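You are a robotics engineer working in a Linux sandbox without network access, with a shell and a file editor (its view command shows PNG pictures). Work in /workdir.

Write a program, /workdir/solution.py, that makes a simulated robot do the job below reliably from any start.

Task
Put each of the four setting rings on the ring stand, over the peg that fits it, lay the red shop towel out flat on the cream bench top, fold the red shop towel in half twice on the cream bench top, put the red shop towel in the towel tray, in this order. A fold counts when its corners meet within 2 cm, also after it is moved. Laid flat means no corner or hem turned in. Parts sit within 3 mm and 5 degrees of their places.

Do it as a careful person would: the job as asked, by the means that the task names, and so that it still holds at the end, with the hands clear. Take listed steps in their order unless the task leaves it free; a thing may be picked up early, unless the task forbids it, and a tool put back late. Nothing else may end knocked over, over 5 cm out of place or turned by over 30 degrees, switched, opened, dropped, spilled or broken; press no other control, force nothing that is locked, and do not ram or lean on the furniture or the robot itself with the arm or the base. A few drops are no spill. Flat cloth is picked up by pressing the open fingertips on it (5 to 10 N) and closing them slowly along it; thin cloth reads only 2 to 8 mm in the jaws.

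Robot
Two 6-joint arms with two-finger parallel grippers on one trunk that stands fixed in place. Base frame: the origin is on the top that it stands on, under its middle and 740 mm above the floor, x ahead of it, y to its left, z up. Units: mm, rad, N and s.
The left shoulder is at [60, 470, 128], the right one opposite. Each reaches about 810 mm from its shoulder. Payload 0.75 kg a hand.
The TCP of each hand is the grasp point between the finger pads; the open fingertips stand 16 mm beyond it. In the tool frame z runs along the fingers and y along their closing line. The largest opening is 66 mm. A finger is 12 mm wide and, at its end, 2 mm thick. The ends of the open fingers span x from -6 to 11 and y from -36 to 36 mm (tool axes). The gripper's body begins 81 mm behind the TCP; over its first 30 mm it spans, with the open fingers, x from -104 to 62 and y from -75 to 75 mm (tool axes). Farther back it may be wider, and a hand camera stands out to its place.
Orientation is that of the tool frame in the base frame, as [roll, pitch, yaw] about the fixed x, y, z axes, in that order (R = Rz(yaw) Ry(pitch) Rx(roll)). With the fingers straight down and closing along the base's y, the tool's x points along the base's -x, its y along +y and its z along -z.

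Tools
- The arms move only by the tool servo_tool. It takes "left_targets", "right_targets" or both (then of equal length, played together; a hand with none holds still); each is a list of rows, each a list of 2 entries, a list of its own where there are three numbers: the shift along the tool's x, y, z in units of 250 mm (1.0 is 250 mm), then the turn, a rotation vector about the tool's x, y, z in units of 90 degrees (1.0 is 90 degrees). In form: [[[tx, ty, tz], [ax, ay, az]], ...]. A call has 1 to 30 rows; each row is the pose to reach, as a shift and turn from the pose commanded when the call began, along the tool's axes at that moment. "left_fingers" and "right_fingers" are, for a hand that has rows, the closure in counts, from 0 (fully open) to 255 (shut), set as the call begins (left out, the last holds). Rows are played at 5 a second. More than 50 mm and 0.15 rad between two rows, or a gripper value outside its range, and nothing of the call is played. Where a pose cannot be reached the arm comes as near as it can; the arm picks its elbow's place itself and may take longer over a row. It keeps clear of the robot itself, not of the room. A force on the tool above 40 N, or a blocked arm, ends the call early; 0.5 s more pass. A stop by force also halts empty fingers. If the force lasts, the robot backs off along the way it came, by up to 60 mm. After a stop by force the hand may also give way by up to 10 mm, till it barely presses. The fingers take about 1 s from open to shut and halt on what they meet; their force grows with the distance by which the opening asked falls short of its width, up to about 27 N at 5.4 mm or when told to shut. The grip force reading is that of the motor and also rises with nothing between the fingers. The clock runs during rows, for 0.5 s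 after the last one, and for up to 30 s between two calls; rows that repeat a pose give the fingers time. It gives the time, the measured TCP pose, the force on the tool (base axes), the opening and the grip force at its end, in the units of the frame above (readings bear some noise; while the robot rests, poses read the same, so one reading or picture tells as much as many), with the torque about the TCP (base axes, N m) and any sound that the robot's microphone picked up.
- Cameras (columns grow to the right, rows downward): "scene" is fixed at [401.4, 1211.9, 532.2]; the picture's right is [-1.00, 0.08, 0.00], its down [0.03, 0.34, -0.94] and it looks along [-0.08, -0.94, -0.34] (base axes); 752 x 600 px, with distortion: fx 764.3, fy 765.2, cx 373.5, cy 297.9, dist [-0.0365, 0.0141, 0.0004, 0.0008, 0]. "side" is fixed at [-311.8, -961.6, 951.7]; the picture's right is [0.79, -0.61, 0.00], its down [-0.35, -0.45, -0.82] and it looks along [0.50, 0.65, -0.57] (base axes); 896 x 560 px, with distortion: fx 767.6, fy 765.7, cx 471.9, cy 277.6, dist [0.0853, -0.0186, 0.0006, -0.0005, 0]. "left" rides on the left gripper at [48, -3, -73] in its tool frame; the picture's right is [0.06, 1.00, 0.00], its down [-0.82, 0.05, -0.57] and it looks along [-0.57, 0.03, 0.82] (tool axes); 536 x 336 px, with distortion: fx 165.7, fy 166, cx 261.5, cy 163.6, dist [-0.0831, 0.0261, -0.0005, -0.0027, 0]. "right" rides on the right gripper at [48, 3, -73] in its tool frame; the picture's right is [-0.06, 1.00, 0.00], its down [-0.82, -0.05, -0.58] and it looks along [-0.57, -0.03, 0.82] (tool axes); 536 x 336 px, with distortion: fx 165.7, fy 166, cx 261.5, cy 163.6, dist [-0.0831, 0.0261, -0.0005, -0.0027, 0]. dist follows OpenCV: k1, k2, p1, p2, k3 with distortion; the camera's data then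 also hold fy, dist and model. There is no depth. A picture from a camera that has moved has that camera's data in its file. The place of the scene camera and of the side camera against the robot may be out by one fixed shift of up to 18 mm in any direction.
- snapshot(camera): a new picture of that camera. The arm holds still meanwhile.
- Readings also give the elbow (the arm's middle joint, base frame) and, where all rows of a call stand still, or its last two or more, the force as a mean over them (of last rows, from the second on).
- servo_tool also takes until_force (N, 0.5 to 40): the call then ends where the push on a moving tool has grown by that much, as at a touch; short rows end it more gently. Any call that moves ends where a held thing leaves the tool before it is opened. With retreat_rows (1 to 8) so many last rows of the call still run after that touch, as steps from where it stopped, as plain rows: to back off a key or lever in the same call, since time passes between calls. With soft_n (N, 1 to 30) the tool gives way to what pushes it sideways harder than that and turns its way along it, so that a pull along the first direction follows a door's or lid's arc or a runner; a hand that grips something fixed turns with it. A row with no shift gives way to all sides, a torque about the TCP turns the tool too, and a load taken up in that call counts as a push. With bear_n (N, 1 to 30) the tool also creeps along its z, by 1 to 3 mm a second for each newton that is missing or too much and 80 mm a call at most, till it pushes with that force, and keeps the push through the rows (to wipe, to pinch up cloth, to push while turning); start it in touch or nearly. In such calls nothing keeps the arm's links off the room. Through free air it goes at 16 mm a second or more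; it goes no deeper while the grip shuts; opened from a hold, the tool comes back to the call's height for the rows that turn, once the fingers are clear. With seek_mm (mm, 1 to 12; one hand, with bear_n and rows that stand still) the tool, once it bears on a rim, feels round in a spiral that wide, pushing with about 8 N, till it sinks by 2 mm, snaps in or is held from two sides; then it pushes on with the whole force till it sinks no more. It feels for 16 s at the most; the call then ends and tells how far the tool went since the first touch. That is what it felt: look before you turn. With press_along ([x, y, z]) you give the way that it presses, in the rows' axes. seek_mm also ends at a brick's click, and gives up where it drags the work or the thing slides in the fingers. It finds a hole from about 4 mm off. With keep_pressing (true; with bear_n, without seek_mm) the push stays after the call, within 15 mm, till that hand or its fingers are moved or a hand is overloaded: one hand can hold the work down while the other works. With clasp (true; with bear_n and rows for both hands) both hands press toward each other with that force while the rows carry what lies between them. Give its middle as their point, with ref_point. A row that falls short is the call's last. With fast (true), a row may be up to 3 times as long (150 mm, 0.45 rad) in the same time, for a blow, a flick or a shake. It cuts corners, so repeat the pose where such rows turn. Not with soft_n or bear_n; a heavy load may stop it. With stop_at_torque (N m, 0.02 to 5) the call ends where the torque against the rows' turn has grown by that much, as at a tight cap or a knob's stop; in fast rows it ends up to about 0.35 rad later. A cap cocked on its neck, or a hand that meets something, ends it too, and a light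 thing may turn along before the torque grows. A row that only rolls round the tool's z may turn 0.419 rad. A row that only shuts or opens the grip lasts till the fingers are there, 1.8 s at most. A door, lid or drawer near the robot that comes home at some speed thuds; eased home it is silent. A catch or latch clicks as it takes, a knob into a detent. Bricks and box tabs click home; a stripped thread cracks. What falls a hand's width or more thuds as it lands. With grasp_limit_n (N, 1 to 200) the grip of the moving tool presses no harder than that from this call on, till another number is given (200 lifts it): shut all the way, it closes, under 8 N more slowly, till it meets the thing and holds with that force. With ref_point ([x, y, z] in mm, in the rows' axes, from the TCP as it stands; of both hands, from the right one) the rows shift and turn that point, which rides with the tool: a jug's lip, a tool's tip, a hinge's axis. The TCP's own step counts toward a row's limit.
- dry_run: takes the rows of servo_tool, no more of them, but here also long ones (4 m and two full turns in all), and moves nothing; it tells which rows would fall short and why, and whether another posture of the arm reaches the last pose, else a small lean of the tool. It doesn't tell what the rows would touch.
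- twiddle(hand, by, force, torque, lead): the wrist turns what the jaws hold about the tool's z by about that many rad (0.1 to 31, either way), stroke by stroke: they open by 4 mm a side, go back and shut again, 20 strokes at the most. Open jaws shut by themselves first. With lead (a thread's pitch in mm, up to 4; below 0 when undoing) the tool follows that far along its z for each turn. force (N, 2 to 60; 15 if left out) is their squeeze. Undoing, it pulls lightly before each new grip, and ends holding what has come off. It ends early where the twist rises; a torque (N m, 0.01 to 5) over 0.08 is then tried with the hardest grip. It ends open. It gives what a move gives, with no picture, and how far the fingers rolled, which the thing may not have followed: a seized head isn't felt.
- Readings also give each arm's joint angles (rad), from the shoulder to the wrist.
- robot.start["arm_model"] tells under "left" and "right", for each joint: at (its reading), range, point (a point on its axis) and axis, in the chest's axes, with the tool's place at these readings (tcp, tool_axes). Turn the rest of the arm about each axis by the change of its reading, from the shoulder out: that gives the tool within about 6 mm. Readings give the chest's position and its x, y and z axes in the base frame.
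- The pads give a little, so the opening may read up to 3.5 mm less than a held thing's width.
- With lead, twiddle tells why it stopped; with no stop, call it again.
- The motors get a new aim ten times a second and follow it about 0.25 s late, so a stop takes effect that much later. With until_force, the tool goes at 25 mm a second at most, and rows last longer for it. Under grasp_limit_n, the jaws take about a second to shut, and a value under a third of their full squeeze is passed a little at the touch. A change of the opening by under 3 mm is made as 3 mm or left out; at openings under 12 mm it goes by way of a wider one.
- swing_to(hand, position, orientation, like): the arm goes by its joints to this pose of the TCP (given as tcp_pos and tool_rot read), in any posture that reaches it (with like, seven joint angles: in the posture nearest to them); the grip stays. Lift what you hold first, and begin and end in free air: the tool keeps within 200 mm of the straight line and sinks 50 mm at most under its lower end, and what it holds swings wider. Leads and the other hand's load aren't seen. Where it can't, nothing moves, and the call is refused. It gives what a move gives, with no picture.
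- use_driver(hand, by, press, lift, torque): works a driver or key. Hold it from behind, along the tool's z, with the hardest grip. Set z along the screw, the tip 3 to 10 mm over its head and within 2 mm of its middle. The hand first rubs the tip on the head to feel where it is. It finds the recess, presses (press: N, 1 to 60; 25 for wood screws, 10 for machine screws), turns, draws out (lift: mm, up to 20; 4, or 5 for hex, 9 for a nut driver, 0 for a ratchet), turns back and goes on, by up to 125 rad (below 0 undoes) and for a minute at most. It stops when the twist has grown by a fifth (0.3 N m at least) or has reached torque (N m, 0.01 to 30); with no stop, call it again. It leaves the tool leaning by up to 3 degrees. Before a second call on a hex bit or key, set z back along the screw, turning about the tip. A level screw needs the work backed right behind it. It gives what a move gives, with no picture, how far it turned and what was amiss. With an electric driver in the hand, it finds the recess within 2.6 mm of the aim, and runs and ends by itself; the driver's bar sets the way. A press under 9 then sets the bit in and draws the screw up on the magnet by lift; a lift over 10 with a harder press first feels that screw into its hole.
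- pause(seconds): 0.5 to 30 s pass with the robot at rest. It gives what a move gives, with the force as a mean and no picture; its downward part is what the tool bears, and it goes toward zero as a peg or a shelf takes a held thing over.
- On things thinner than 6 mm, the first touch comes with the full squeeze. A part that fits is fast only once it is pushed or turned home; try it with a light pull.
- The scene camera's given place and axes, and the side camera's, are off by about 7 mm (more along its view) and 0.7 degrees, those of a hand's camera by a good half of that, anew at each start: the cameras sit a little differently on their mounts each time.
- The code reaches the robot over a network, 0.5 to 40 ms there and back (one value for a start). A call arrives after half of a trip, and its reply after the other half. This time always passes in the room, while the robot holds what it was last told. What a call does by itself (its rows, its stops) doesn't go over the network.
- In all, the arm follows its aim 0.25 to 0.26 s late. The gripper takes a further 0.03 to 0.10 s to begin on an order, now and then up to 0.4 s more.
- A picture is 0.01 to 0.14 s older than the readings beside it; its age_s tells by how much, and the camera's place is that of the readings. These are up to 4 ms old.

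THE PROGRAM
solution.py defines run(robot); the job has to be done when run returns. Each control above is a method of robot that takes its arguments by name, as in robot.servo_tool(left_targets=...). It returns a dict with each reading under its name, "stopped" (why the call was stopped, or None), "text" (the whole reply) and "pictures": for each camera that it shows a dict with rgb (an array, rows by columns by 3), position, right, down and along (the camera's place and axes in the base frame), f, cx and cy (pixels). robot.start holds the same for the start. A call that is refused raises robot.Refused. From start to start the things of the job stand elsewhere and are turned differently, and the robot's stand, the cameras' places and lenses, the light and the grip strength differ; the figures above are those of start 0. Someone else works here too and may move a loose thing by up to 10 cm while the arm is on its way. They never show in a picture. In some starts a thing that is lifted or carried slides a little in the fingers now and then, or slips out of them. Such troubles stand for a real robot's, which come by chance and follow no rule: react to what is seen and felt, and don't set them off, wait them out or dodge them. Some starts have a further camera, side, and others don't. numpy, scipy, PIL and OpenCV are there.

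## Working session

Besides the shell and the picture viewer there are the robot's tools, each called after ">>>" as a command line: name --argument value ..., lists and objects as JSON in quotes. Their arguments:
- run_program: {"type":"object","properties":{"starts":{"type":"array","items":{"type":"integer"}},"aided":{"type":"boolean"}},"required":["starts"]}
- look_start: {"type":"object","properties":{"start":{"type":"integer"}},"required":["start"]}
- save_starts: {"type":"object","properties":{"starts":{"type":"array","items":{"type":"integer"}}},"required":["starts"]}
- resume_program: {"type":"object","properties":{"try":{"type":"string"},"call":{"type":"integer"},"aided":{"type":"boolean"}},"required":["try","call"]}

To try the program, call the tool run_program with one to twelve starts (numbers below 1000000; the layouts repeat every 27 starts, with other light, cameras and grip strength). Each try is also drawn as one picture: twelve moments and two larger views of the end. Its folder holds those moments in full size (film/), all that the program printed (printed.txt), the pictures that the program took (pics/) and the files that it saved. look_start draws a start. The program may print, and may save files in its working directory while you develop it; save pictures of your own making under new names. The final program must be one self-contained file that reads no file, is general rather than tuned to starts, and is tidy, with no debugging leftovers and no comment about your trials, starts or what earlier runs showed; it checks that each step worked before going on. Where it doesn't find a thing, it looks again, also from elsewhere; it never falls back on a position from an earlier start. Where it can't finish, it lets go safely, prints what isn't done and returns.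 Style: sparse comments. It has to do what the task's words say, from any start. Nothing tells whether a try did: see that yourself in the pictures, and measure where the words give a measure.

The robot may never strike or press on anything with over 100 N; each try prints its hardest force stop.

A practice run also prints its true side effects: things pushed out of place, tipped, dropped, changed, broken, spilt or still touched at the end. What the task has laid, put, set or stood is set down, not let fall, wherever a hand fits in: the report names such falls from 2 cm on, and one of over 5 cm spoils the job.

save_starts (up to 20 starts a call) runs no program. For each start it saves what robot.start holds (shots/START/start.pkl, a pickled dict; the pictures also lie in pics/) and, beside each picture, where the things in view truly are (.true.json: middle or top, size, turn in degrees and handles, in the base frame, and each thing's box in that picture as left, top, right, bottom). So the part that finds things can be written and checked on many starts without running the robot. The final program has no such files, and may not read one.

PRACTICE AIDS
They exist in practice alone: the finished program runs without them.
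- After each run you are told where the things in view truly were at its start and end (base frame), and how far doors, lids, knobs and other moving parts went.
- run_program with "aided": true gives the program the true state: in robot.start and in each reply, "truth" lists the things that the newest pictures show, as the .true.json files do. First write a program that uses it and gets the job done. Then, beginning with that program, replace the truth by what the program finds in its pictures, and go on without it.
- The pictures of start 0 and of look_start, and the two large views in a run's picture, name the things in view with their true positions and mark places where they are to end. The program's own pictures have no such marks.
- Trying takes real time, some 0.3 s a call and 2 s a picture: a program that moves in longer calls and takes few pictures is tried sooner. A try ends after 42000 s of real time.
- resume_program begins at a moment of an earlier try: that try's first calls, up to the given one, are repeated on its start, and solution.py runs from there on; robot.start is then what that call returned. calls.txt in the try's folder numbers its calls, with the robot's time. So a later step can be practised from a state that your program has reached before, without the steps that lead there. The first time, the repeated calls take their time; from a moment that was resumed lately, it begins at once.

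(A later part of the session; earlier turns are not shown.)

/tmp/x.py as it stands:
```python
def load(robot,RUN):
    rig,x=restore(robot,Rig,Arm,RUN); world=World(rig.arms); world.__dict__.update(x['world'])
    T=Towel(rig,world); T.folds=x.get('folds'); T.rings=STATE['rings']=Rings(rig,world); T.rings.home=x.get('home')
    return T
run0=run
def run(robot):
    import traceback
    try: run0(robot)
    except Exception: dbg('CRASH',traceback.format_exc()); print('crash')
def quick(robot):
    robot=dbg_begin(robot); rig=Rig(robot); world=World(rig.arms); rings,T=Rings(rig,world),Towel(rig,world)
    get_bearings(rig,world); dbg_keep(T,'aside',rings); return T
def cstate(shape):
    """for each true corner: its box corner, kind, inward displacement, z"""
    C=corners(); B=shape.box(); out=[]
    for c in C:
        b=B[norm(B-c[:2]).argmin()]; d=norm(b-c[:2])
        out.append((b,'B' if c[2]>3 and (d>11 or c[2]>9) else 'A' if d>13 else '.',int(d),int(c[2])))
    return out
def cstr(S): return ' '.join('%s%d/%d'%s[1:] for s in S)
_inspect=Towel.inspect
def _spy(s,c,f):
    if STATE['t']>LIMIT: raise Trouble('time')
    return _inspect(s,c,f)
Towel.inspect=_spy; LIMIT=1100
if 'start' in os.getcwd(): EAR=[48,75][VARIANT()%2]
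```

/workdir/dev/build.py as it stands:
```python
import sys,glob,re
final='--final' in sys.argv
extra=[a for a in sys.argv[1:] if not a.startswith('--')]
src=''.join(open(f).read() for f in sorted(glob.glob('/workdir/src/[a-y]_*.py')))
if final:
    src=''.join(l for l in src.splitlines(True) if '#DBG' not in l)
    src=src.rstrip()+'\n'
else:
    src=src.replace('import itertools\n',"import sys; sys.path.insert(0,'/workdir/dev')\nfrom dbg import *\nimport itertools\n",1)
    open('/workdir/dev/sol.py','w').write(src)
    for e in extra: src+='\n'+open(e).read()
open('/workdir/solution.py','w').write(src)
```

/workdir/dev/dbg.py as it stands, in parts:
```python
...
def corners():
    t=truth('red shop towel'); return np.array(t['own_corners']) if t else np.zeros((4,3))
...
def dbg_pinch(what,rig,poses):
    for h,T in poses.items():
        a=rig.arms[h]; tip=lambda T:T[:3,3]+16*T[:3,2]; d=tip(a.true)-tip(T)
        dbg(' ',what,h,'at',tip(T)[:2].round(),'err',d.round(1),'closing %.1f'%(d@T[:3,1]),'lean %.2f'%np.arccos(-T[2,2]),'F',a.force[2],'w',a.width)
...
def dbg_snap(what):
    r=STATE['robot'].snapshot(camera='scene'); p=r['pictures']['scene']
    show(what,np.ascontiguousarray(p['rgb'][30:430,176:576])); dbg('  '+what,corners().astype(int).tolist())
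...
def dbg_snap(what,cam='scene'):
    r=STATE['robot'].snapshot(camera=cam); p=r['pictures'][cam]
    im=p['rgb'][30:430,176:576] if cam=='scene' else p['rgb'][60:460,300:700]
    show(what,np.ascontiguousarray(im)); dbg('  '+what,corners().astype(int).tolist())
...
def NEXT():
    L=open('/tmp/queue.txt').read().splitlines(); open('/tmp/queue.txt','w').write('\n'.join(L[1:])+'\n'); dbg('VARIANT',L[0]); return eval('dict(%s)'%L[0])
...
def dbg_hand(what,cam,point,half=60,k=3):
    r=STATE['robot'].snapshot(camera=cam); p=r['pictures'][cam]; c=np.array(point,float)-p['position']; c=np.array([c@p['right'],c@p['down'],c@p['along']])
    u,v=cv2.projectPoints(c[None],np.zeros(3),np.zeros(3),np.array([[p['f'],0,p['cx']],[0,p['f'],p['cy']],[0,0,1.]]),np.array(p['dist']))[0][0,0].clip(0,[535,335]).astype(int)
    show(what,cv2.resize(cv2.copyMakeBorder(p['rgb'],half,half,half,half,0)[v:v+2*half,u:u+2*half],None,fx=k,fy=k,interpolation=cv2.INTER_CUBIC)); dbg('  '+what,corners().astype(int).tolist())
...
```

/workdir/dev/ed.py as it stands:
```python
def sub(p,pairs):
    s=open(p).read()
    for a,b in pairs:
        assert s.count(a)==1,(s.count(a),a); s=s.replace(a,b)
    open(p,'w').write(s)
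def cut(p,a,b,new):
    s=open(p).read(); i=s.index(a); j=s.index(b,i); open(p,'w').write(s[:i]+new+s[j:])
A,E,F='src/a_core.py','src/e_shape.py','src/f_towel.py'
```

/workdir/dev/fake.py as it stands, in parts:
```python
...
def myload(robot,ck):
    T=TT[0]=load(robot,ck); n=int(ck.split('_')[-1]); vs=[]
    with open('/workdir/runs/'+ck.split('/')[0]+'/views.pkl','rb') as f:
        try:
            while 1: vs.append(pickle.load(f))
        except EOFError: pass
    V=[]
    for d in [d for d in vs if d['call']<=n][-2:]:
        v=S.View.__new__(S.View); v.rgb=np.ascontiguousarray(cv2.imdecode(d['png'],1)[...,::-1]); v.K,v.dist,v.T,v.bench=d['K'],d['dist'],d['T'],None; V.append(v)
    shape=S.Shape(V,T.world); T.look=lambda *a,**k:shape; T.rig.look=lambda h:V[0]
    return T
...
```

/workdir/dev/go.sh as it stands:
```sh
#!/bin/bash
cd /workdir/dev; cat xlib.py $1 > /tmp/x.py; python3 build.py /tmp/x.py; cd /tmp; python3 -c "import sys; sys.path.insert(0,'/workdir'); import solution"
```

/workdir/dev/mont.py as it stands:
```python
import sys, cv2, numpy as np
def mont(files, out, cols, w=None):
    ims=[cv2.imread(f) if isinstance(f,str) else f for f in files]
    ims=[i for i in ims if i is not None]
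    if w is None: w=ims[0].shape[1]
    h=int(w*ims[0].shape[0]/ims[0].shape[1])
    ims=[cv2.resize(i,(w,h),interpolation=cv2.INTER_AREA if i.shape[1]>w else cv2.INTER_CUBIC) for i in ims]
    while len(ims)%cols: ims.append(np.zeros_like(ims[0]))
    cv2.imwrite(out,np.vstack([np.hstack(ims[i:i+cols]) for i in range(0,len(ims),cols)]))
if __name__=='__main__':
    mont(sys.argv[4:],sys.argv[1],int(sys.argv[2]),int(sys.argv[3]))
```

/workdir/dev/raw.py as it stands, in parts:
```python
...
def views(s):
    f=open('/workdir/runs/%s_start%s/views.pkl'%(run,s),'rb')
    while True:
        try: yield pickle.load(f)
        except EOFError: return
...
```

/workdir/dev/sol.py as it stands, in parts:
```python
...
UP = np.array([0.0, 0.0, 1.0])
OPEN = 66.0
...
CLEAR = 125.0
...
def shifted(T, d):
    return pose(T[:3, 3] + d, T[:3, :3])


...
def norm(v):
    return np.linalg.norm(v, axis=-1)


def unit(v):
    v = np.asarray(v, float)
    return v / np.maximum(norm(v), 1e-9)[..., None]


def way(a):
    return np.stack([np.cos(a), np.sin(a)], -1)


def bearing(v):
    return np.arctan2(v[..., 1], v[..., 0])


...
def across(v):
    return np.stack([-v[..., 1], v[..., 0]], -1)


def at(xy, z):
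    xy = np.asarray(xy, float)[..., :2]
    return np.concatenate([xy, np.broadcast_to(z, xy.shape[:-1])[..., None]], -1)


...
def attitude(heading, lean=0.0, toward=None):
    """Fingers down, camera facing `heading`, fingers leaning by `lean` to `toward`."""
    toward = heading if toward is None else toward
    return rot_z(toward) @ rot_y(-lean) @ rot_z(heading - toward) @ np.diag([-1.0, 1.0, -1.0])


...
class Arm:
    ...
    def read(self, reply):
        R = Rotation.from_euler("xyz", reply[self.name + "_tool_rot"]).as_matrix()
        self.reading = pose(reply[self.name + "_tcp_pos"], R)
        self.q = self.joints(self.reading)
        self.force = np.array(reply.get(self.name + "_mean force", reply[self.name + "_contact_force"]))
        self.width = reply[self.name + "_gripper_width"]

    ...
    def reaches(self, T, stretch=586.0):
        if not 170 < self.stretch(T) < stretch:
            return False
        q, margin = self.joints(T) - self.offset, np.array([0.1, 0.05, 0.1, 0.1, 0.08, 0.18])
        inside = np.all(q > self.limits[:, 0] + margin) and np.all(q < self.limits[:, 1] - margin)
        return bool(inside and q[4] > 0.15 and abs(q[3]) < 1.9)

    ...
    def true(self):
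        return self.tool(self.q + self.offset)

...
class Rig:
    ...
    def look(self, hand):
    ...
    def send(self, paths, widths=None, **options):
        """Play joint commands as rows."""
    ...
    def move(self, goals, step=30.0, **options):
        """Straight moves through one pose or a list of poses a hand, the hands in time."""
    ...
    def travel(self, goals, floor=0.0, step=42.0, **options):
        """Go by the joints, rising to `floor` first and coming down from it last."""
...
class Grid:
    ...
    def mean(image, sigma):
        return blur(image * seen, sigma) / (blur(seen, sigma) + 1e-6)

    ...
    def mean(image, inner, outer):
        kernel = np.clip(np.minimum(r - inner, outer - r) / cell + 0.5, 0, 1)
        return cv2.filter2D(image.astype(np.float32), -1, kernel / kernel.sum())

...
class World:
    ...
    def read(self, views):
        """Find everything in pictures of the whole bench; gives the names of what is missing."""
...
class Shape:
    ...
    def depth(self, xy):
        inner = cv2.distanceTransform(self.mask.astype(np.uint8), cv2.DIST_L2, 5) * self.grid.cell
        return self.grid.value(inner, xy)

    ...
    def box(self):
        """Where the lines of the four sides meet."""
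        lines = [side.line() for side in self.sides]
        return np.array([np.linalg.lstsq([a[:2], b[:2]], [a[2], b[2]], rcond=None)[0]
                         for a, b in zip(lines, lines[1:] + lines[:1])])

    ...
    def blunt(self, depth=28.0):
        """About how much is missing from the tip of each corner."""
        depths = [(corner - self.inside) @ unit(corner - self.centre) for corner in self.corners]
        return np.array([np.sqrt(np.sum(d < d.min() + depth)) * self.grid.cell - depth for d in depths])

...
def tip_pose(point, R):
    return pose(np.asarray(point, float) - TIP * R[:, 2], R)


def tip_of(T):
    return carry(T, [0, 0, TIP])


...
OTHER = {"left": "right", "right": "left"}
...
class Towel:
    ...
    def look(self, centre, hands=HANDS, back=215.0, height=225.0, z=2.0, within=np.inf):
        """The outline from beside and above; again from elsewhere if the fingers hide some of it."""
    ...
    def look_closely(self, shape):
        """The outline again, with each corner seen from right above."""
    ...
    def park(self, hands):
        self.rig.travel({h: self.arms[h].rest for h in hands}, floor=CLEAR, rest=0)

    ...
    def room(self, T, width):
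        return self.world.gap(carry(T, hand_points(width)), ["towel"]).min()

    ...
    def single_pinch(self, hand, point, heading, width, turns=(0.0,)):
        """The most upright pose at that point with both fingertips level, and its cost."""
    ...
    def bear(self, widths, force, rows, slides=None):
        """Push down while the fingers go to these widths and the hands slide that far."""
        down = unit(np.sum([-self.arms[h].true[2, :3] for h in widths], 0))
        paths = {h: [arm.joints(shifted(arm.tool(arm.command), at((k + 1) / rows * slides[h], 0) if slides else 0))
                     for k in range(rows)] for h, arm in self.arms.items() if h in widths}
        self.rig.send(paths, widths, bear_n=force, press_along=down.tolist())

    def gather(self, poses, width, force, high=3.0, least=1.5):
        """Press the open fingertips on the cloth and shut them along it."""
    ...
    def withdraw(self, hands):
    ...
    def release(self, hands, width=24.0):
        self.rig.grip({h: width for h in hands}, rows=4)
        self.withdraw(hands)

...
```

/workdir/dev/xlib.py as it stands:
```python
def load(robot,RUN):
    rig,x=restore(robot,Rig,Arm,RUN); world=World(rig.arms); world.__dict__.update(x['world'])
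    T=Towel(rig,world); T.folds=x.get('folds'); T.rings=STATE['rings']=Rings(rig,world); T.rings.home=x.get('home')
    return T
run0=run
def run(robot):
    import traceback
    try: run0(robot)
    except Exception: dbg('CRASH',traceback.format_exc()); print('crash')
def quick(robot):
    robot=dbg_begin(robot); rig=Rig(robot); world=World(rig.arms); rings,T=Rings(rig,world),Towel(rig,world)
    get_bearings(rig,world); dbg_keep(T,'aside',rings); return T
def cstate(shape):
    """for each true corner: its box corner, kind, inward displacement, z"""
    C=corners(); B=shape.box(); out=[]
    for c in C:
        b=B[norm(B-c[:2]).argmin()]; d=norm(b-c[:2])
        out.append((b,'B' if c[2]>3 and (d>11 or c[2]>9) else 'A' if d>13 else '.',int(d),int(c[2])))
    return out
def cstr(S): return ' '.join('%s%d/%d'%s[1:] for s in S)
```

```bash
cd /workdir && grep -H "STAGE step" runs/071_*/log.txt | sed 's/runs.071_start//; s/.log.txt:/ /' | cut -d'|' -f1,2; grep -H "TROUBLE stopped" runs/071_*/log.txt | sed 's/runs.071_start//; s/.log.txt:/ /' | cut -c1-170
```

```text
109 [364 555s] STAGE step1 near [7, 9, 9, 7] max 321 open 0.49 | seen [160, 317, 154, 308] lacks 7 strays 4 area 0.522 
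109 [380 592s] STAGE step2 near [11, 14, 10, 10] max 27 open 0.26 | seen [161, 165, 155, 151] lacks 9 strays 8 area 0.264 
109 [400 627s] STAGE step3 near [5, 5, 14, 14] max 26 open 0.27 | seen [159, 177, 153, 161] lacks 10 strays 17 area 0.278 
109 [631 1073s] STAGE step1 near [11, 11, 10, 10] max 319 open 0.49 | seen [157, 315, 156, 313] lacks 10 strays 8 area 0.523 
110 [395 642s] STAGE step1 near [8, 8, 7, 7] max 319 open 0.50 | seen [159, 313, 157, 308] lacks 5 strays 3 area 0.523 
110 [411 678s] STAGE step2 near [8, 9, 9, 8] max 24 open 0.28 | seen [164, 170, 161, 147] lacks 19 strays 18 area 0.270 
110 [539 919s] STAGE step1 near [8, 8, 19, 19] max 321 open 0.49 | seen [148, 314, 148, 305] lacks 11 strays 11 area 0.495 
110 [555 952s] STAGE step2 near [4, 8, 8, 4] max 25 open 0.25 | seen [170, 154, 140, 170] lacks 17 strays 18 area 0.260 
111 [548 917s] STAGE step1 near [18, 27, 27, 18] max 332 open 0.51 | seen [155, 326, 159, 313] lacks 16 strays 16 area 0.529 
114 [400 638s] STAGE step1 near [28, 28, 12, 12] max 327 open 0.50 | seen [159, 323, 152, 308] lacks 16 strays 17 area 0.516 
114 [446 721s] STAGE step1 near [11, 11, 7, 7] max 318 open 0.49 | seen [157, 311, 154, 312] lacks 8 strays 4 area 0.516 
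114 [462 758s] STAGE step2 near [5, 12, 8, 5] max 23 open 0.26 | seen [155, 154, 152, 161] lacks 17 strays 16 area 0.251 
114 [549 924s] STAGE step1 near [8, 20, 20, 8] max 316 open 0.49 | seen [161, 312, 152, 309] lacks 9 strays 6 area 0.515 
114 [565 959s] STAGE step2 near [6, 42, 11, 6] max 49 open 0.26 | seen [152, 150, 152, 165] lacks 9 strays 8 area 0.254 
114 [581 994s] STAGE step3 near [4, 9, 9, 4] max 20 open 0.26 | seen [160, 157, 159, 156] lacks 6 strays 4 area 0.267 
115 [500 804s] STAGE step1 near [7, 10, 10, 7] max 316 open 0.51 | seen [159, 316, 158, 315] lacks 6 strays 4 area 0.531 
115 [516 846s] STAGE step2 near [28, 28, 47, 71] max 106 open 0.31 | seen [195, 218, 156, 153] lacks 52 strays 308 area 0.310 
116 [418 650s] STAGE step1 near [46, 17, 17, 46] max 333 open 0.53 | seen [177, 320, 151, 314] lacks 10 strays 11 area 0.550 
116 [615 1065s] STAGE step1 near [20, 20, 17, 17] max 319 open 0.50 | seen [155, 310, 153, 314] lacks 10 strays 11 area 0.511 
116 [631 1102s] STAGE step2 near [21, 14, 14, 21] max 69 open 0.29 | seen [190, 176, 156, 162] lacks 27 strays 308 area 0.295 
120 [425 737s] STAGE step1 near [12, 14, 14, 12] max 319 open 0.50 | seen [159, 316, 159, 306] lacks 11 strays 8 area 0.522 
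120 [441 774s] STAGE step2 near [26, 37, 31, 26] max 49 open 0.28 | seen [166, 154, 152, 170] lacks 20 strays 22 area 0.268 
109 [137 196s] TROUBLE stopped in row 6 (right hand): the held thing left the tool; the commanded pose is now the measured one
109 [423 683s] TROUBLE stopped (left hand): the held thing left the tool; the commanded pose is now the measured one
110 [304 477s] TROUBLE stopped in row 4 (right hand): the held thing left the tool; the commanded pose is now the measured one
111 [555 934s] TROUBLE stopped (right hand): the held thing left the tool; the commanded pose is now the measured one
112 [76 104s] TROUBLE stopped in row 6 (left hand): the held thing left the tool; the commanded pose is now the measured one
112 [131 194s] TROUBLE stopped in row 6 (right hand): the held thing left the tool; the commanded pose is now the measured one
119 [649 1082s] TROUBLE stopped (right hand): the held thing left the tool; the commanded pose is now the measured one
```

```bash
cd /workdir && f(){ ls runs/071_start$1/0$2_shape.png; }; python3 dev/mont.py /tmp/m.png 4 380 $(f 109 380) $(f 109 400) $(f 110 411) $(f 110 555) $(f 114 462) $(f 114 565) $(f 115 516) $(f 116 631) $(f 120 441) $(f 111 548) $(f 114 400) $(f 116 418); for x in "109 380" "109 400" "110 411" "110 555" "114 462" "114 565" "115 516" "116 631" "120 441"; do set -- $x; grep "^\[$2 .*STAGE" runs/071_start$1/log.txt | cut -d'|' -f3; done
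```

```text
 [[216, 175, 7], [214, 162, 1], [222, 184, 6], [227, 182, 14]]
 [[241, -256, 10], [242, -257, 5], [247, -238, 11], [255, -243, 22]]
 [[241, 198, 1], [233, 189, 1], [224, 192, 1], [243, 206, 2]]
 [[208, 173, 4], [228, 186, 4], [220, 187, 4], [209, 170, 6]]
 [[228, 189, 1], [220, 173, 1], [223, 184, 4], [231, 193, 2]]
 [[227, 193, 8], [245, 150, 1], [222, 185, 3], [230, 197, 4]]
 [[198, 168, 1], [226, 172, 1], [268, 151, 1], [292, 218, 1]]
 [[226, 185, 5], [271, 203, 1], [264, 215, 1], [209, 173, 1]]
 [[230, 202, 4], [253, 173, 1], [215, 155, 1], [210, 185, 7]]
```

View /tmp/m.png

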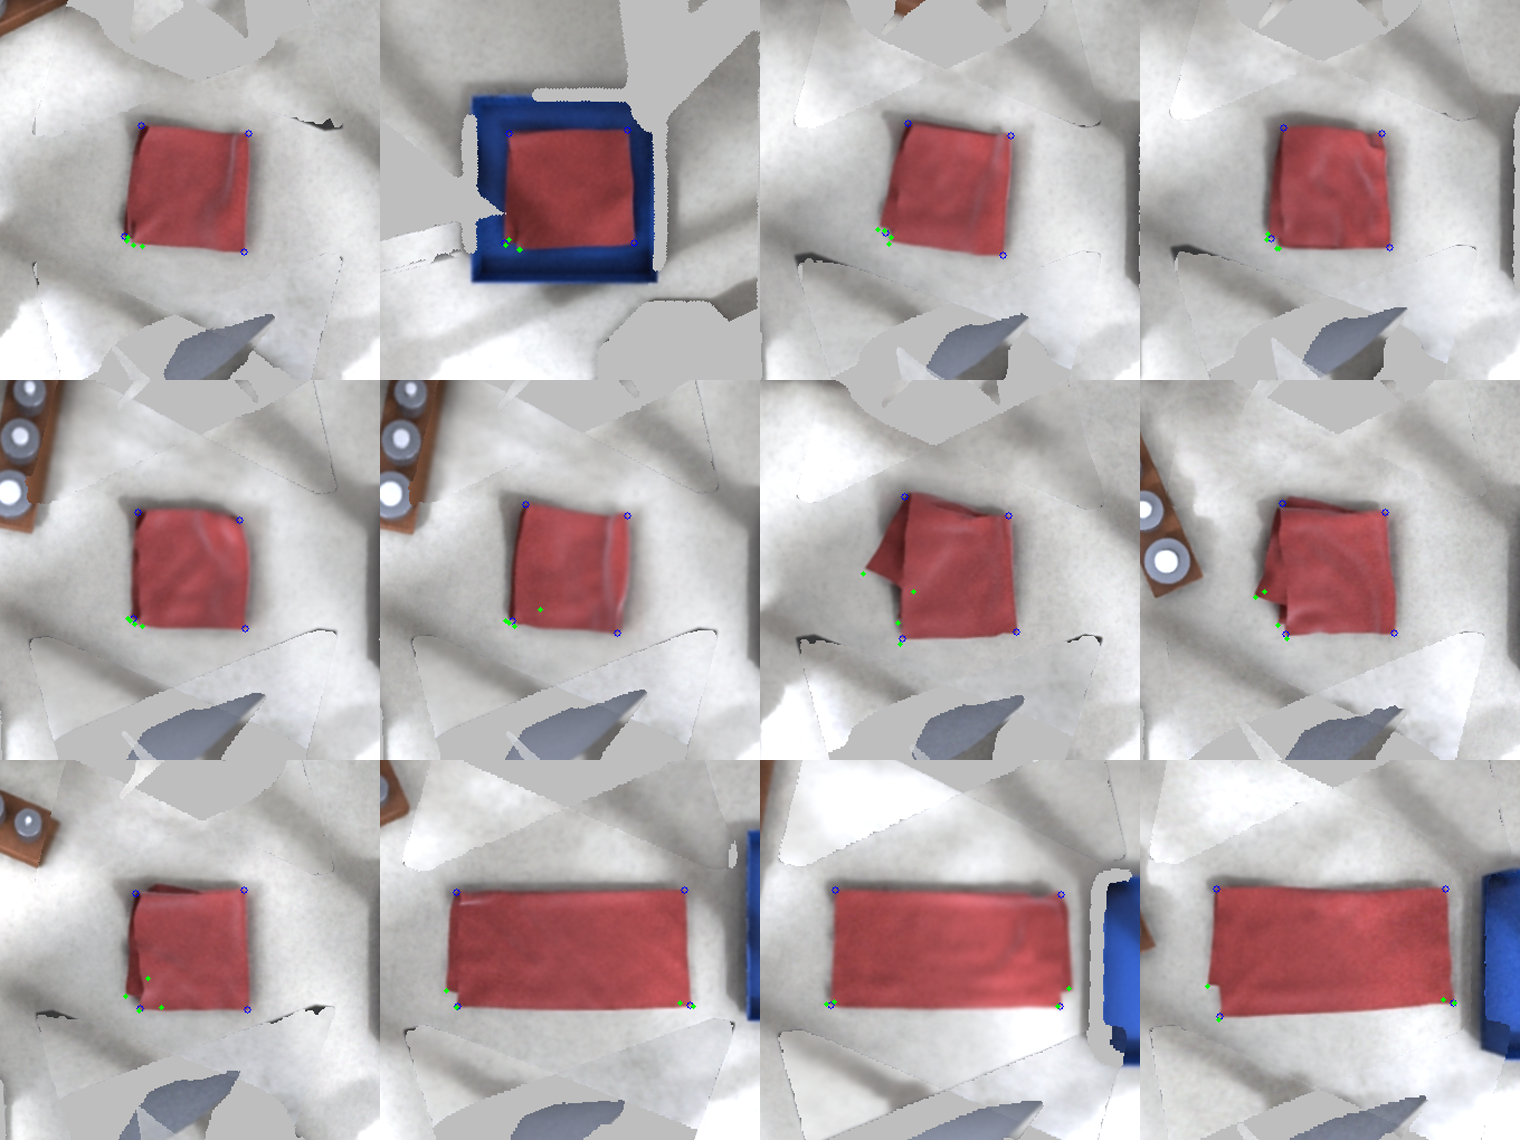

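```bash
cd /workdir && cat > dev/cz.py <<'E'
"""zoom on a true corner in all views near a call: cz.py out run:call:corner ..."""
import sys,pickle,cv2,numpy as np
rows=[]
for a in sys.argv[2:]:
    run,call,k=a.split(':'); vs=[]
    with open('/workdir/runs/%s/views.pkl'%run,'rb') as f:
        try:
            while 1: vs.append(pickle.load(f))
        except EOFError: pass
    vs=[v for v in vs if v['call']<=int(call)][-6:]; t=vs[-1]['truth']['red shop towel']; c=np.array(t['own_corners'][int(k)]); print(a,c,t['top_z'])
    row=[]
    for v in sorted(vs,key=lambda v:np.linalg.norm(v['T'][:3,3]-c))[:4]:
        im=cv2.imdecode(v['png'],1); p=(c-v['T'][:3,3])@v['T'][:3,:3]
        u,w=cv2.projectPoints(p[None],np.zeros(3),np.zeros(3),v['K'],v['dist'])[0][0,0].clip(0,[535,335]).astype(int); h=36
        x=cv2.resize(cv2.copyMakeBorder(im,h,h,h,h,0)[w:w+2*h,u:u+2*h],(180,180),interpolation=cv2.INTER_CUBIC); row.append(x)
    rows.append(np.vstack(row))
cv2.imwrite(sys.argv[1],np.hstack(rows))
E
python3 dev/cz.py /tmp/m.png 071_start119:482:3 071_start108:528:3 071_start112:516:3 071_start112:384:3 071_start119:435:3 071_start117:498:3 071_start111:398:1 071_start114:390:3
```

```text
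071_start119:482:3 [395. 180.   1.] 10.0
071_start108:528:3 [398. -84.   1.] 11.0
071_start112:516:3 [385. -88.   1.] 15.0
071_start112:384:3 [ 397. -106.   12.] 12.0
071_start119:435:3 [420. 146.   4.] 12.0
071_start117:498:3 [282. 153.  11.] 14.0
071_start111:398:1 [115. 177.   1.] 9.0
071_start114:390:3 [396. 230.   1.] 9.0
```

View /tmp/m.png

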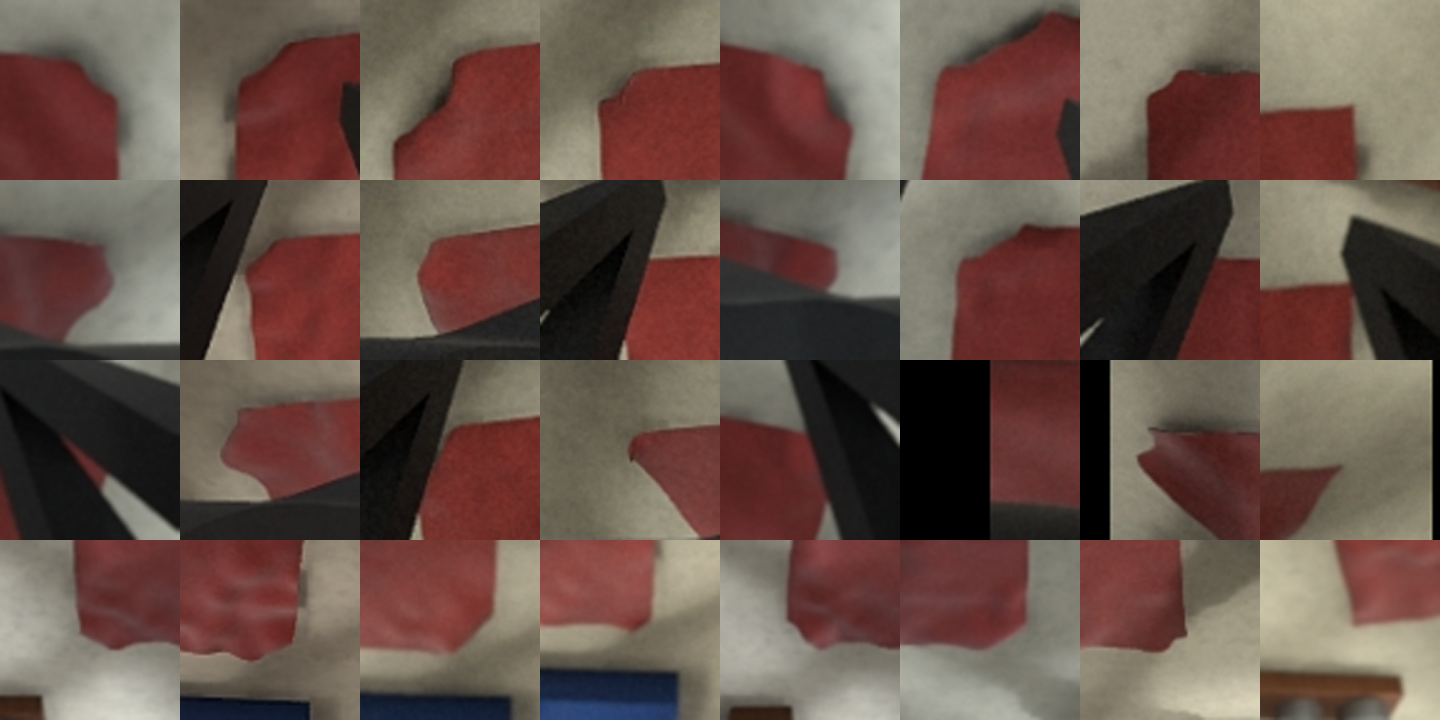

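```bash
cd /workdir && cat > dev/unf.py <<'E'
import sys,re,glob,numpy as np
for d in sorted(sum([glob.glob('runs/%s_*'%r) for r in sys.argv[1:]],[])):
    o=[]; fresh=False; want=False
    for l in open(d+'/log.txt').read().splitlines():
        if ' hang1 ' in l: H=np.array(eval(l.split('hang1')[1])); o.append('U%d'%H[:,2].argmax())
        if ' hang2 ' in l: H=np.array(eval(l.split('hang2')[1])); k=np.argsort(-H[:,2]); o[-1]+='>%d%d'%tuple(sorted(k[:2])); fresh=True; want=True
        if 'shape area' in l and want: o[-1]+=':'+l.split()[4][-2:]; want=False
        if 'CORNERS' in l and fresh: o.append('@%s('%l.split()[1][:-1]+' '.join(x if x[0]!='.' else '.' for x in l.split()[3:])+')'); fresh=False
    print(d[5:],' '.join(o))
E
python3 dev/unf.py 070 071; python3 dev/seq.py 070 | sed 's/| U[0-9]* \.[0-9]* \.[0-9]* //g' | cut -c1-520
```

```text
070_start10 U3>13:50 @326s(. . . .) U2>23:66 @516s(. . . .) U0>02:48
070_start102 U3>13:66 @276s(A48/1 A40/1 . .) U3>01:52 @530s(. . B14/9 .) U0>02:50
070_start13 U3>13:61 @274s(. A19/1 . .) U0>02:54 U0>02:52 @645s(B11/9 B42/7 B1/10 .)
070_start21 U3>13:64 @280s(. . . .) U0>03:55 @527s(A25/3 . . B25/5) U0>02:48
070_start37 U3>13:54 U3>03:39 U1>12:74 @478s(. . . A38/1) U0>02:58
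070_start40 U3>23:77 @274s(. A44/1 . .) U3>13:54 @504s(. B21/18 B12/13 B15/18) U0>02:51
070_start48 U3>13:71 @281s(A44/1 A51/1 . B38/7) U1>13:49 @638s(. . B13/9 B33/4)
070_start64 U3>13:55 @332s(A31/1 . . B32/17) U3>13:52 @546s(. A13/3 . A32/1)
070_start67 U3>13:61 @278s(A14/1 . . .) U0>03:51 @630s(. . B11/16 A16/1)
070_start75 U3>13:70 @281s(. . B9/14 .) U0>23:34 U2>02:69 @543s(. . . B22/23) U1>23:37
070_start91 U3>13:65 @274s(. A13/1 . .) U0>03:61 @498s(. . . A30/1)
070_start94 U3>23:51 @353s(. A15/1 . .) U3>13:45 U3
071_start108 U1>01:39 U1>13:49 U1>13:54 U1>13:66 @814s(. B18/8/3 . A38/1/14) U2>02
071_start109 U3>23:60 @522s(. . . .) U0 U2>02:47 U2>12:83 @944s(. . . A14/1/11)
071_start110 U1 U3>13:57 @610s(. . . .) U2>23:63 @885s(. B7/11/3 . A13/1/0) U3>13:37 U2>02
071_start111 U2>02:45 U0>02:58 @678s(. A17/1/10 . .) U0>02:56 @1073s(. A18/1/-0 A16/1/2 A45/1/6)
071_start112 U2>02:47 @585s(. . . B15/12/11) U0>02:40 U0>02:41 U0>03
071_start113 U3>03:56 U3>13:50 U3>13:54 @893s(. A21/1/13 . .)
071_start114 U3>12:36 U3>13:56 @604s(. . . .) U2>23:61 @890s(. B13/12/4 B10/11/5 .)
071_start115 U3>13:54 @621s(. A18/1/4 . .) U0 U0>01:65 @1017s(B13/6/4 A29/1/10 . .)
071_start116 U3>13:69 @549s(. . . A86/1/18) U3>23:27 U1>13:44 U1>13:63 @1030s(. . . .) U3>23
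071_start117 U3 U3 U3>23:62 @685s(A16/2/1 . A16/1/2 A62/1/14) U1>01:61 @1103s(B22/5/4 A63/1/6 B12/9/2 B10/13/8)
071_start119 U3>13:62 U1>13:78 @720s(B3/10/3 . . B31/4/12) U0 U0
071_start120 U0>01:42 U1>12:50 @704s(. . . .) U2>03:53 U2>02:46
070_start10 .23 | L173 t01 .64 | L197 t03 1.0 (. . . .) FLAT .52 | STEP1@228 [10,10,8,8] .26 | STEP2@244 [8,16,8,9] | L287 t23 1.0 (. . . .) | L311 t01 .89 (A33/3 A33/1 A13/3 .) | L368 t01 .83
070_start13 .24 | L174 t23 1.0 (. A19/1 . .) | L198 t01 1.0 (B12/4 A69/1 . .) | L225 t01 1.0 (. A69/1 . .) | L249 t01 .96 (A20/1 A44/1 . .) | L342 t12 .81 | L369 t01 .98 (B11/9 B42/7 B1/10 .)
070_start21 .26 | L177 t23 1.0 (. . . .) FLAT .52 | STEP1@211 [6,8,8,6] .29 | STEP2@227 [7,7,18,18] | L272 t01 .71 | L296 t03 .90 (A25/3 . . B25/5) | L323 t12 .85 | U346 .36 .48
070_start37 .23 | L175 t01 .54 | L268 t12 .93 (. . . A38/1) | L292 t03 .97 (. A24/3 . .) | L316 t12 .89 (A17/1 . . A41/1) !miss .59
070_start40 .24 | L172 t23 1.0 (. A44/1 . .) | L196 t01 .89 (. A31/1 A33/1 A24/1) !miss .56 | L266 t03 .77 | L290 t12 1.0 (. B21/18 B12/13 B15/18) FLAT .52 | STEP1@321 [19,19,39,39] !stopped in row 14 (le .23 | U348 .39 .51
070_start48 .26 | L174 t23 .87 (A44/1 A51/1 . B38/7) | L198 t01 .95 (. . . A21/1) | L222 t23 .89 (A18/1 B43/5 . A22/1) !miss .89 (A17/1 B43/5 . A22/1) | L292 t02 .58 | L316 t23 .70 !miss .70 | L354 t01 .93 (. . B13/9 B33/4) | L378 t23 .88 (A41/1 A37/2 B14/14 B29/17)
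070_start64 .23 | L171 t01 .63 | L195 t03 .93 (A31/1 . . B32/17) | L219 t12 .89 (A31/2 . . B31/4) | L277 t12 .73 | L301 t23 1.0 (. A13/3 . A32/1) | L325 t01 1.0 (. . B6/18 .) | L349 t23 1.0 (. . . .) FLAT .52
070_start67 .24 | L173 t23 1.0 (A14/1 . . .) FLAT .56 | STEP1@204 [47,21,21,47] | L213 t23 1.0 (. . . A50/1) | L237 t23 1.0 (. . . .) FLAT .53 | STEP1@268 [8,13,13,8] .27 | STEP2@284 [12,12,9,9] | L327 t03 .78 | L351 t12 .99 (. . B11/16 A16/1) | L375 t03 1.0 (. . . .)
070_start75 .26 | L174 t23 1.0 (. . B9/14 .) FLAT .52 | STEP1@205 [9,7,7,9] .26 | STEP2@221 [6,11,6,10] | U229 .34 | L300 t23 1.0 (. . . B22/23) FLAT .53 | STEP1@331 [58,19,19,58] .27 | STEP2@347 [26,26,44,61] | U355 .30 .37
070_start91 .23 | L174 t23 .99 (. A13/1 . .) | L201 t01 1.0 (. . . B21/18) FLAT .52 | STEP1@232 [47,5,5,47] .25 | STEP2@248 [17,10,10,34] | L291 t03 .99 (. . . A30/1) | L319 t12 .94 (A18/1 . . A39/1) | L343 t03 .88 (. A33/1 A16/1 A37/1) !miss .87 (. A30/1 A19/1 A37/1) !miss .87 (. A31/1 A19/1 A39/1)
070_start94 .24 | L182 t12 .58 | L206 t23 .89 (. A15/1 . .) | L230 t01 .92 (. B11/14 . A35/2) | L254 t23 .93 (. A36/3 . A17/1) | L279 t01 .91 (. B22/24 A37/3 B26/11) | L336 t13 .43 !miss .45 | U374 .28 !stopped in row 4 (lef .19
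070_start102 .26 | L173 t23 .88 (A48/1 A40/1 . .) | L197 t01 .89 (. A59/1 A39/1 B28/4) | L258 t01 .66 !miss .65 | L296 t03 .97 (. . B14/9 .) | L323 t12 .89 (A34/1 . . A40/1) | U346 .35 .50
```

```bash
cd /workdir && cat >> dev/xlib.py <<'E'
def zoom(T,p,out,tag,turns=(0,)):
    h='left' if out[1]>0 else 'right'; arm=T.arms[h]; T.park([OTHER[h]])
    for lean,z,turn in [(-0.2,45,0)]+[(0.75,28,t) for t in turns]:
        for extra in (0,0.4,-0.4,0.8,-0.8,1.2,-1.2):
            hd=bearing(-out)+turn+extra; G=tip_pose(at(p-(25 if lean>0 else -25)*way(hd),z),attitude(hd,lean))
            if arm.reaches(G,595) and T.room(G,66)>6: break
        else: continue
        T.rig.travel({h:G},floor=90,widths={h:OPEN}); dbg_hand(tag,h,at(p,4),60,3)
    T.withdraw([h])
def report(T,centre,tag):
    s=T.look_closely(T.look(centre)); dbg('RESULT',tag,cstr(cstate(s)),s.blunt().round(),'area %.2f'%s.area); return s
def geometry(s,k):
    B=s.box(); b=B[norm(B-corners()[k,:2]).argmin()]; return b,unit(b-B.mean(0))
E
cat > dev/x_k1.py <<'E'
def nip(T,b,out,force=2,start=70,pull=95,slot=None):
    h='left' if out[1]>0 else 'right'; o=OTHER[h]; rig=T.rig
    T.park([h])
    P=T.single_pinch(o,b-300*out,bearing(across(out)),40,(0,0.4,-0.4,0.8,-0.8))[1]
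    T.gather({o:P},40,8)
    N=T.single_pinch(h,b-start*out,bearing(across(out)),0,(0,0.4,-0.4,0.8,-0.8))[1]
    rig.travel({h:shifted(N,45*UP)},floor=CLEAR,widths={h:0},rest=0); rig.move({h:shifted(N,(slot or 4)*UP)},step=6,rest=2)
    if slot is None:
        arm=T.arms[h]; rig.send({h:[arm.command]*6},bear_n=force,press_along=(-arm.true[2,:3]).tolist(),keep_pressing=True)
    dbg_pinch('nip',rig,{h:N}); dbg_hand('n',h,tip_of(N)+at(15*out,0),90,2)
    for f in (0.33,0.66,1):
        rig.move({o:shifted(P,at(-f*pull*out,14))},step=6); dbg_pinch('nip',rig,{h:N}); dbg('pull F',T.arms[o].force); dbg_hand('n',h,tip_of(N)+at(15*out,0),90,2)
    T.withdraw([h]); T.park([h])
    rig.move({o:shifted(P,at(-pull*out,12))}); T.release([o],40)
def roll(T,b,out,edge,force=3,far=45):
    h='left' if out[1]>0 else 'right'; rig=T.rig; T.park([OTHER[h]])
    N=T.single_pinch(h,edge-4*out,bearing(across(out)),0,(0,0.4,-0.4,0.8,-0.8))[1]
    rig.travel({h:shifted(N,45*UP)},floor=CLEAR,widths={h:0},rest=0); rig.move({h:shifted(N,6*UP)},step=6,rest=2)
    T.bear({h:0},force,6); dbg_pinch('roll',rig,{h:N}); dbg_hand('n',h,tip_of(N),90,2)
    for _ in range(3): T.bear({h:0},force,4,{h:-far/3*out}); dbg_pinch('roll',rig,{h:N}); dbg_hand('n',h,tip_of(N),90,2)
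    T.withdraw([h])
def edge_of(s,b,out):
    P=b-np.arange(0,120)[:,None]*out; return P[np.argmax(s.depth(P)>0.5)]
def run0(robot):
    v=NEXT(); T=load(robot,v.pop('ck')); k=v.pop('k'); op=v.pop('op')
    s=report(T,corners()[:,:2].mean(0),'before'); b,out=geometry(s,k); edge=edge_of(s,b,out)
    if v.pop('see',0): zoom(T,edge,out,'z0',(0,0.9,-0.9))
    if op=='nip': nip(T,b,out,**v)
    if op=='roll': roll(T,b,out,edge,**v)
    dbg_snap('after'); s=report(T,corners()[:,:2].mean(0),'after'); b,out=geometry(s,k)
    zoom(T,edge_of(s,b,out),out,'z1')
E
for s in 40 13 91 102 48; do grep -m4 -E "checkpoint|CORNERS" runs/070_start$s/log.txt | tail -2 | tr '\n' ' '; grep -m1 -B1 CORNERS runs/070_start$s/log.txt | head -1 | sed 's/.*| true//'; done; dev/go.sh x_k1.py
```

```text
[181 270s] checkpoint 181 10:50:07 [187 274s] CORNERS .12/2 A44/1 .6/1 .3/1  [[86, 193, 2], [120, -101, 1], [391, -120, 1], [392, 191, 1]] 0.97 13.00
[183 270s] checkpoint 183 10:50:49 [189 274s] CORNERS .9/3 A19/1 .7/1 .1/1  [[99, 184, 3], [125, -112, 1], [433, -101, 1], [401, 211, 1]] 0.98 11.00
[183 268s] checkpoint 183 10:50:02 [192 274s] CORNERS .11/2 A13/1 .4/1 .1/1  [[86, 187, 2], [111, -120, 1], [393, -127, 1], [388, 187, 1]] 0.97 15.00
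[182 271s] checkpoint 182 10:50:08 [188 276s] CORNERS A48/1 A40/1 .8/6 .2/1  [[178, 185, 1], [168, -130, 1], [402, -123, 6], [396, 183, 1]] 0.84 17.00
[183 276s] checkpoint 183 10:49:33 [189 281s] CORNERS A44/1 A51/1 .8/6 B38/7  [[176, 195, 1], [182, -123, 1], [404, -111, 6], [366, 172, 7]] 0.84 10.00
```

```bash
cd /workdir && cat > /tmp/queue.txt <<'E'
ck='070_start40/ck_181',k=1,op='nip',see=1
ck='070_start40/ck_181',k=1,op='roll'
E
python3 - <<'E'
import sys; sys.path.insert(0,'dev')
from ed import *
sub('dev/fake.py',[("if d['call']<=n][-2:]","if d['call']<=n+int(os.environ.get('AFTER',0))][-2:]")])
E
AFTER=6 python3 dev/fake.py
```

```text
ck='070_start40/ck_181',k=1,op='nip',see=1 -> {'stretch': 522.82, 'spin': 2.21, 'pitch': 0.66, 'gap': 66.63, 'room': 13.95, 'low': 38.43} ok 
ck='070_start40/ck_181',k=1,op='roll' -> {'stretch': 524.02, 'spin': 2.26, 'pitch': 0.66, 'gap': 66.63, 'room': 13.95, 'low': 39.18} ok 
```

>>> resume_program --try "070_start40" --call 181 --aided true

```text
start 40: the program ran to its end; ended at 380 s after 66 calls; force stops 0; side effects: none; picture: runs/072_start40/film.png
truly, at the start (base frame, mm): ring stand middle [579.0, 304.0, 21.0], turned -146.0 degrees; tiny setting ring middle [404.0, -546.0, 8.0], turned -106.0 degrees; small setting ring middle [540.0, -369.0, 8.0], turned -37.0 degrees; middle setting ring middle [526.0, -223.0, 8.0], turned -151.0 degrees; large setting ring middle [652.0, -296.0, 8.0], turned -109.0 degrees; red shop towel middle [265.0, 337.0, 17.0], its own corners [[238.0, 333.0, 1.0], [201.0, 272.0, 7.0], [188.0, 291.0, 29.0], [381.0, 425.0, 1.0]], 24% lying open; cream bench top top [335.0, 30.0, 0.0], turned -90.0 degrees; towel tray top [320.0, -320.0, 4.0], turned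 -90.0 degrees; towel tray middle [320.0, -320.0, 15.0], turned -90.0 degrees
truly, at the end (base frame, mm): ring stand middle [579.0, 304.0, 21.0], turned -146.0 degrees; tiny setting ring middle [404.0, -546.0, 8.0], turned -106.0 degrees; small setting ring middle [540.0, -369.0, 8.0], turned -37.0 degrees; middle setting ring middle [526.0, -223.0, 8.0], turned -151.0 degrees; large setting ring middle [652.0, -296.0, 8.0], turned -109.0 degrees; red shop towel middle [318.0, 126.0, 5.0], its own corners [[164.0, 267.0, 2.0], [183.0, 12.0, 1.0], [410.0, -60.0, 1.0], [457.0, 248.0, 1.0]], 74% lying open; cream bench top top [335.0, 30.0, 0.0], turned -90.0 degrees; towel tray top [320.0, -320.0, 4.0], turned -90.0 degrees; towel tray middle [320.0, -320.0, 15.0], turned -90.0 degrees
```

>>> resume_program --try "070_start40" --call 181 --aided true

```text
start 40: the program ran to its end; ended at 323 s after 42 calls; force stops 0; side effects: none; picture: runs/073_start40/film.png
truly, at the start (base frame, mm): ring stand middle [579.0, 304.0, 21.0], turned -146.0 degrees; tiny setting ring middle [404.0, -546.0, 8.0], turned -106.0 degrees; small setting ring middle [540.0, -369.0, 8.0], turned -37.0 degrees; middle setting ring middle [526.0, -223.0, 8.0], turned -151.0 degrees; large setting ring middle [652.0, -296.0, 8.0], turned -109.0 degrees; red shop towel middle [265.0, 337.0, 17.0], its own corners [[238.0, 333.0, 1.0], [201.0, 272.0, 7.0], [188.0, 291.0, 29.0], [381.0, 425.0, 1.0]], 24% lying open; cream bench top top [335.0, 30.0, 0.0], turned -90.0 degrees; towel tray top [320.0, -320.0, 4.0], turned -90.0 degrees; towel tray middle [320.0, -320.0, 15.0], turned -90.0 degrees
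truly, at the end (base frame, mm): ring stand middle [579.0, 304.0, 21.0], turned -146.0 degrees; tiny setting ring middle [404.0, -546.0, 8.0], turned -106.0 degrees; small setting ring middle [540.0, -369.0, 8.0], turned -37.0 degrees; middle setting ring middle [526.0, -223.0, 8.0], turned -151.0 degrees; large setting ring middle [652.0, -296.0, 8.0], turned -109.0 degrees; red shop towel middle [238.0, 36.0, 2.0], its own corners [[85.0, 192.0, 2.0], [142.0, -89.0, 1.0], [390.0, -120.0, 1.0], [392.0, 192.0, 1.0]], 95% lying open; cream bench top top [335.0, 30.0, 0.0], turned -90.0 degrees; towel tray top [320.0, -320.0, 4.0], turned -90.0 degrees; towel tray middle [320.0, -320.0, 15.0], turned -90.0 degrees
```

```bash
cd /workdir; grep -hE "VARIANT|RESULT|nip|roll|pull|CRASH|Error" runs/07[23]_*/log.txt | cut -c1-150; python3 dev/mont.py /tmp/m.png 5 320 runs/072_*/*_z0.png runs/072_*/*_n.png runs/072_*/*_z1.png runs/073_*/*_n.png runs/073_*/*_z1.png
```

```text
[0 0s] VARIANT ck='070_start40/ck_181',k=1,op='nip',see=1
[193 279s] RESULT before .12/2 A44/1 .7/1 .3/1 [3. 8. 1. 2.] area 1.01
[214 337s]   nip right at [132. -75.] err [0.8 1.4 1.9] closing 1.6 lean 0.00 F 4.20 w 0.00
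[216 339s]   nip right at [132. -75.] err [0.8 1.4 1.9] closing 1.6 lean 0.00 F 3.90 w 0.00
[216 339s] pull F [ 1.2 -5.5 -2. ]
[218 341s]   nip right at [132. -75.] err [2.8 0.8 2.4] closing 2.5 lean 0.00 F 6.20 w 0.00
[218 341s] pull F [-0.8 -9.7 -2.6]
[220 343s]   nip right at [132. -75.] err [4.3 0.2 2.6] closing 3.1 lean 0.00 F 5.60 w 0.00
[220 343s] pull F [-2.8 -8.5 -3. ]
[241 366s] RESULT after A13/2 A27/1 A13/1 A13/1 [-1.  1.  2.  4.] area 0.76
[0 0s] VARIANT ck='070_start40/ck_181',k=1,op='roll'
[193 279s] RESULT before .12/2 A43/1 .7/1 .3/1 [3. 8. 1. 2.] area 1.01
[197 293s]   roll right at [ 101. -108.] err [0.1 1.  3.4] closing 0.8 lean 0.00 F 4.09 w 0.00
[199 294s]   roll right at [ 101. -108.] err [7.7 8.6 3.4] closing 11.5 lean 0.00 F 5.50 w 0.00
[201 296s]   roll right at [ 101. -108.] err [17.7 19.5  3. ] closing 26.4 lean 0.00 F 5.60 w 0.00
[203 297s]   roll right at [ 101. -108.] err [27.5 30.1  3.3] closing 40.8 lean 0.00 F 5.90 w 0.00
[217 310s] RESULT after .11/2 A64/1 .6/1 .3/1 [ 2.  3. 22.  1.] area 0.98
```

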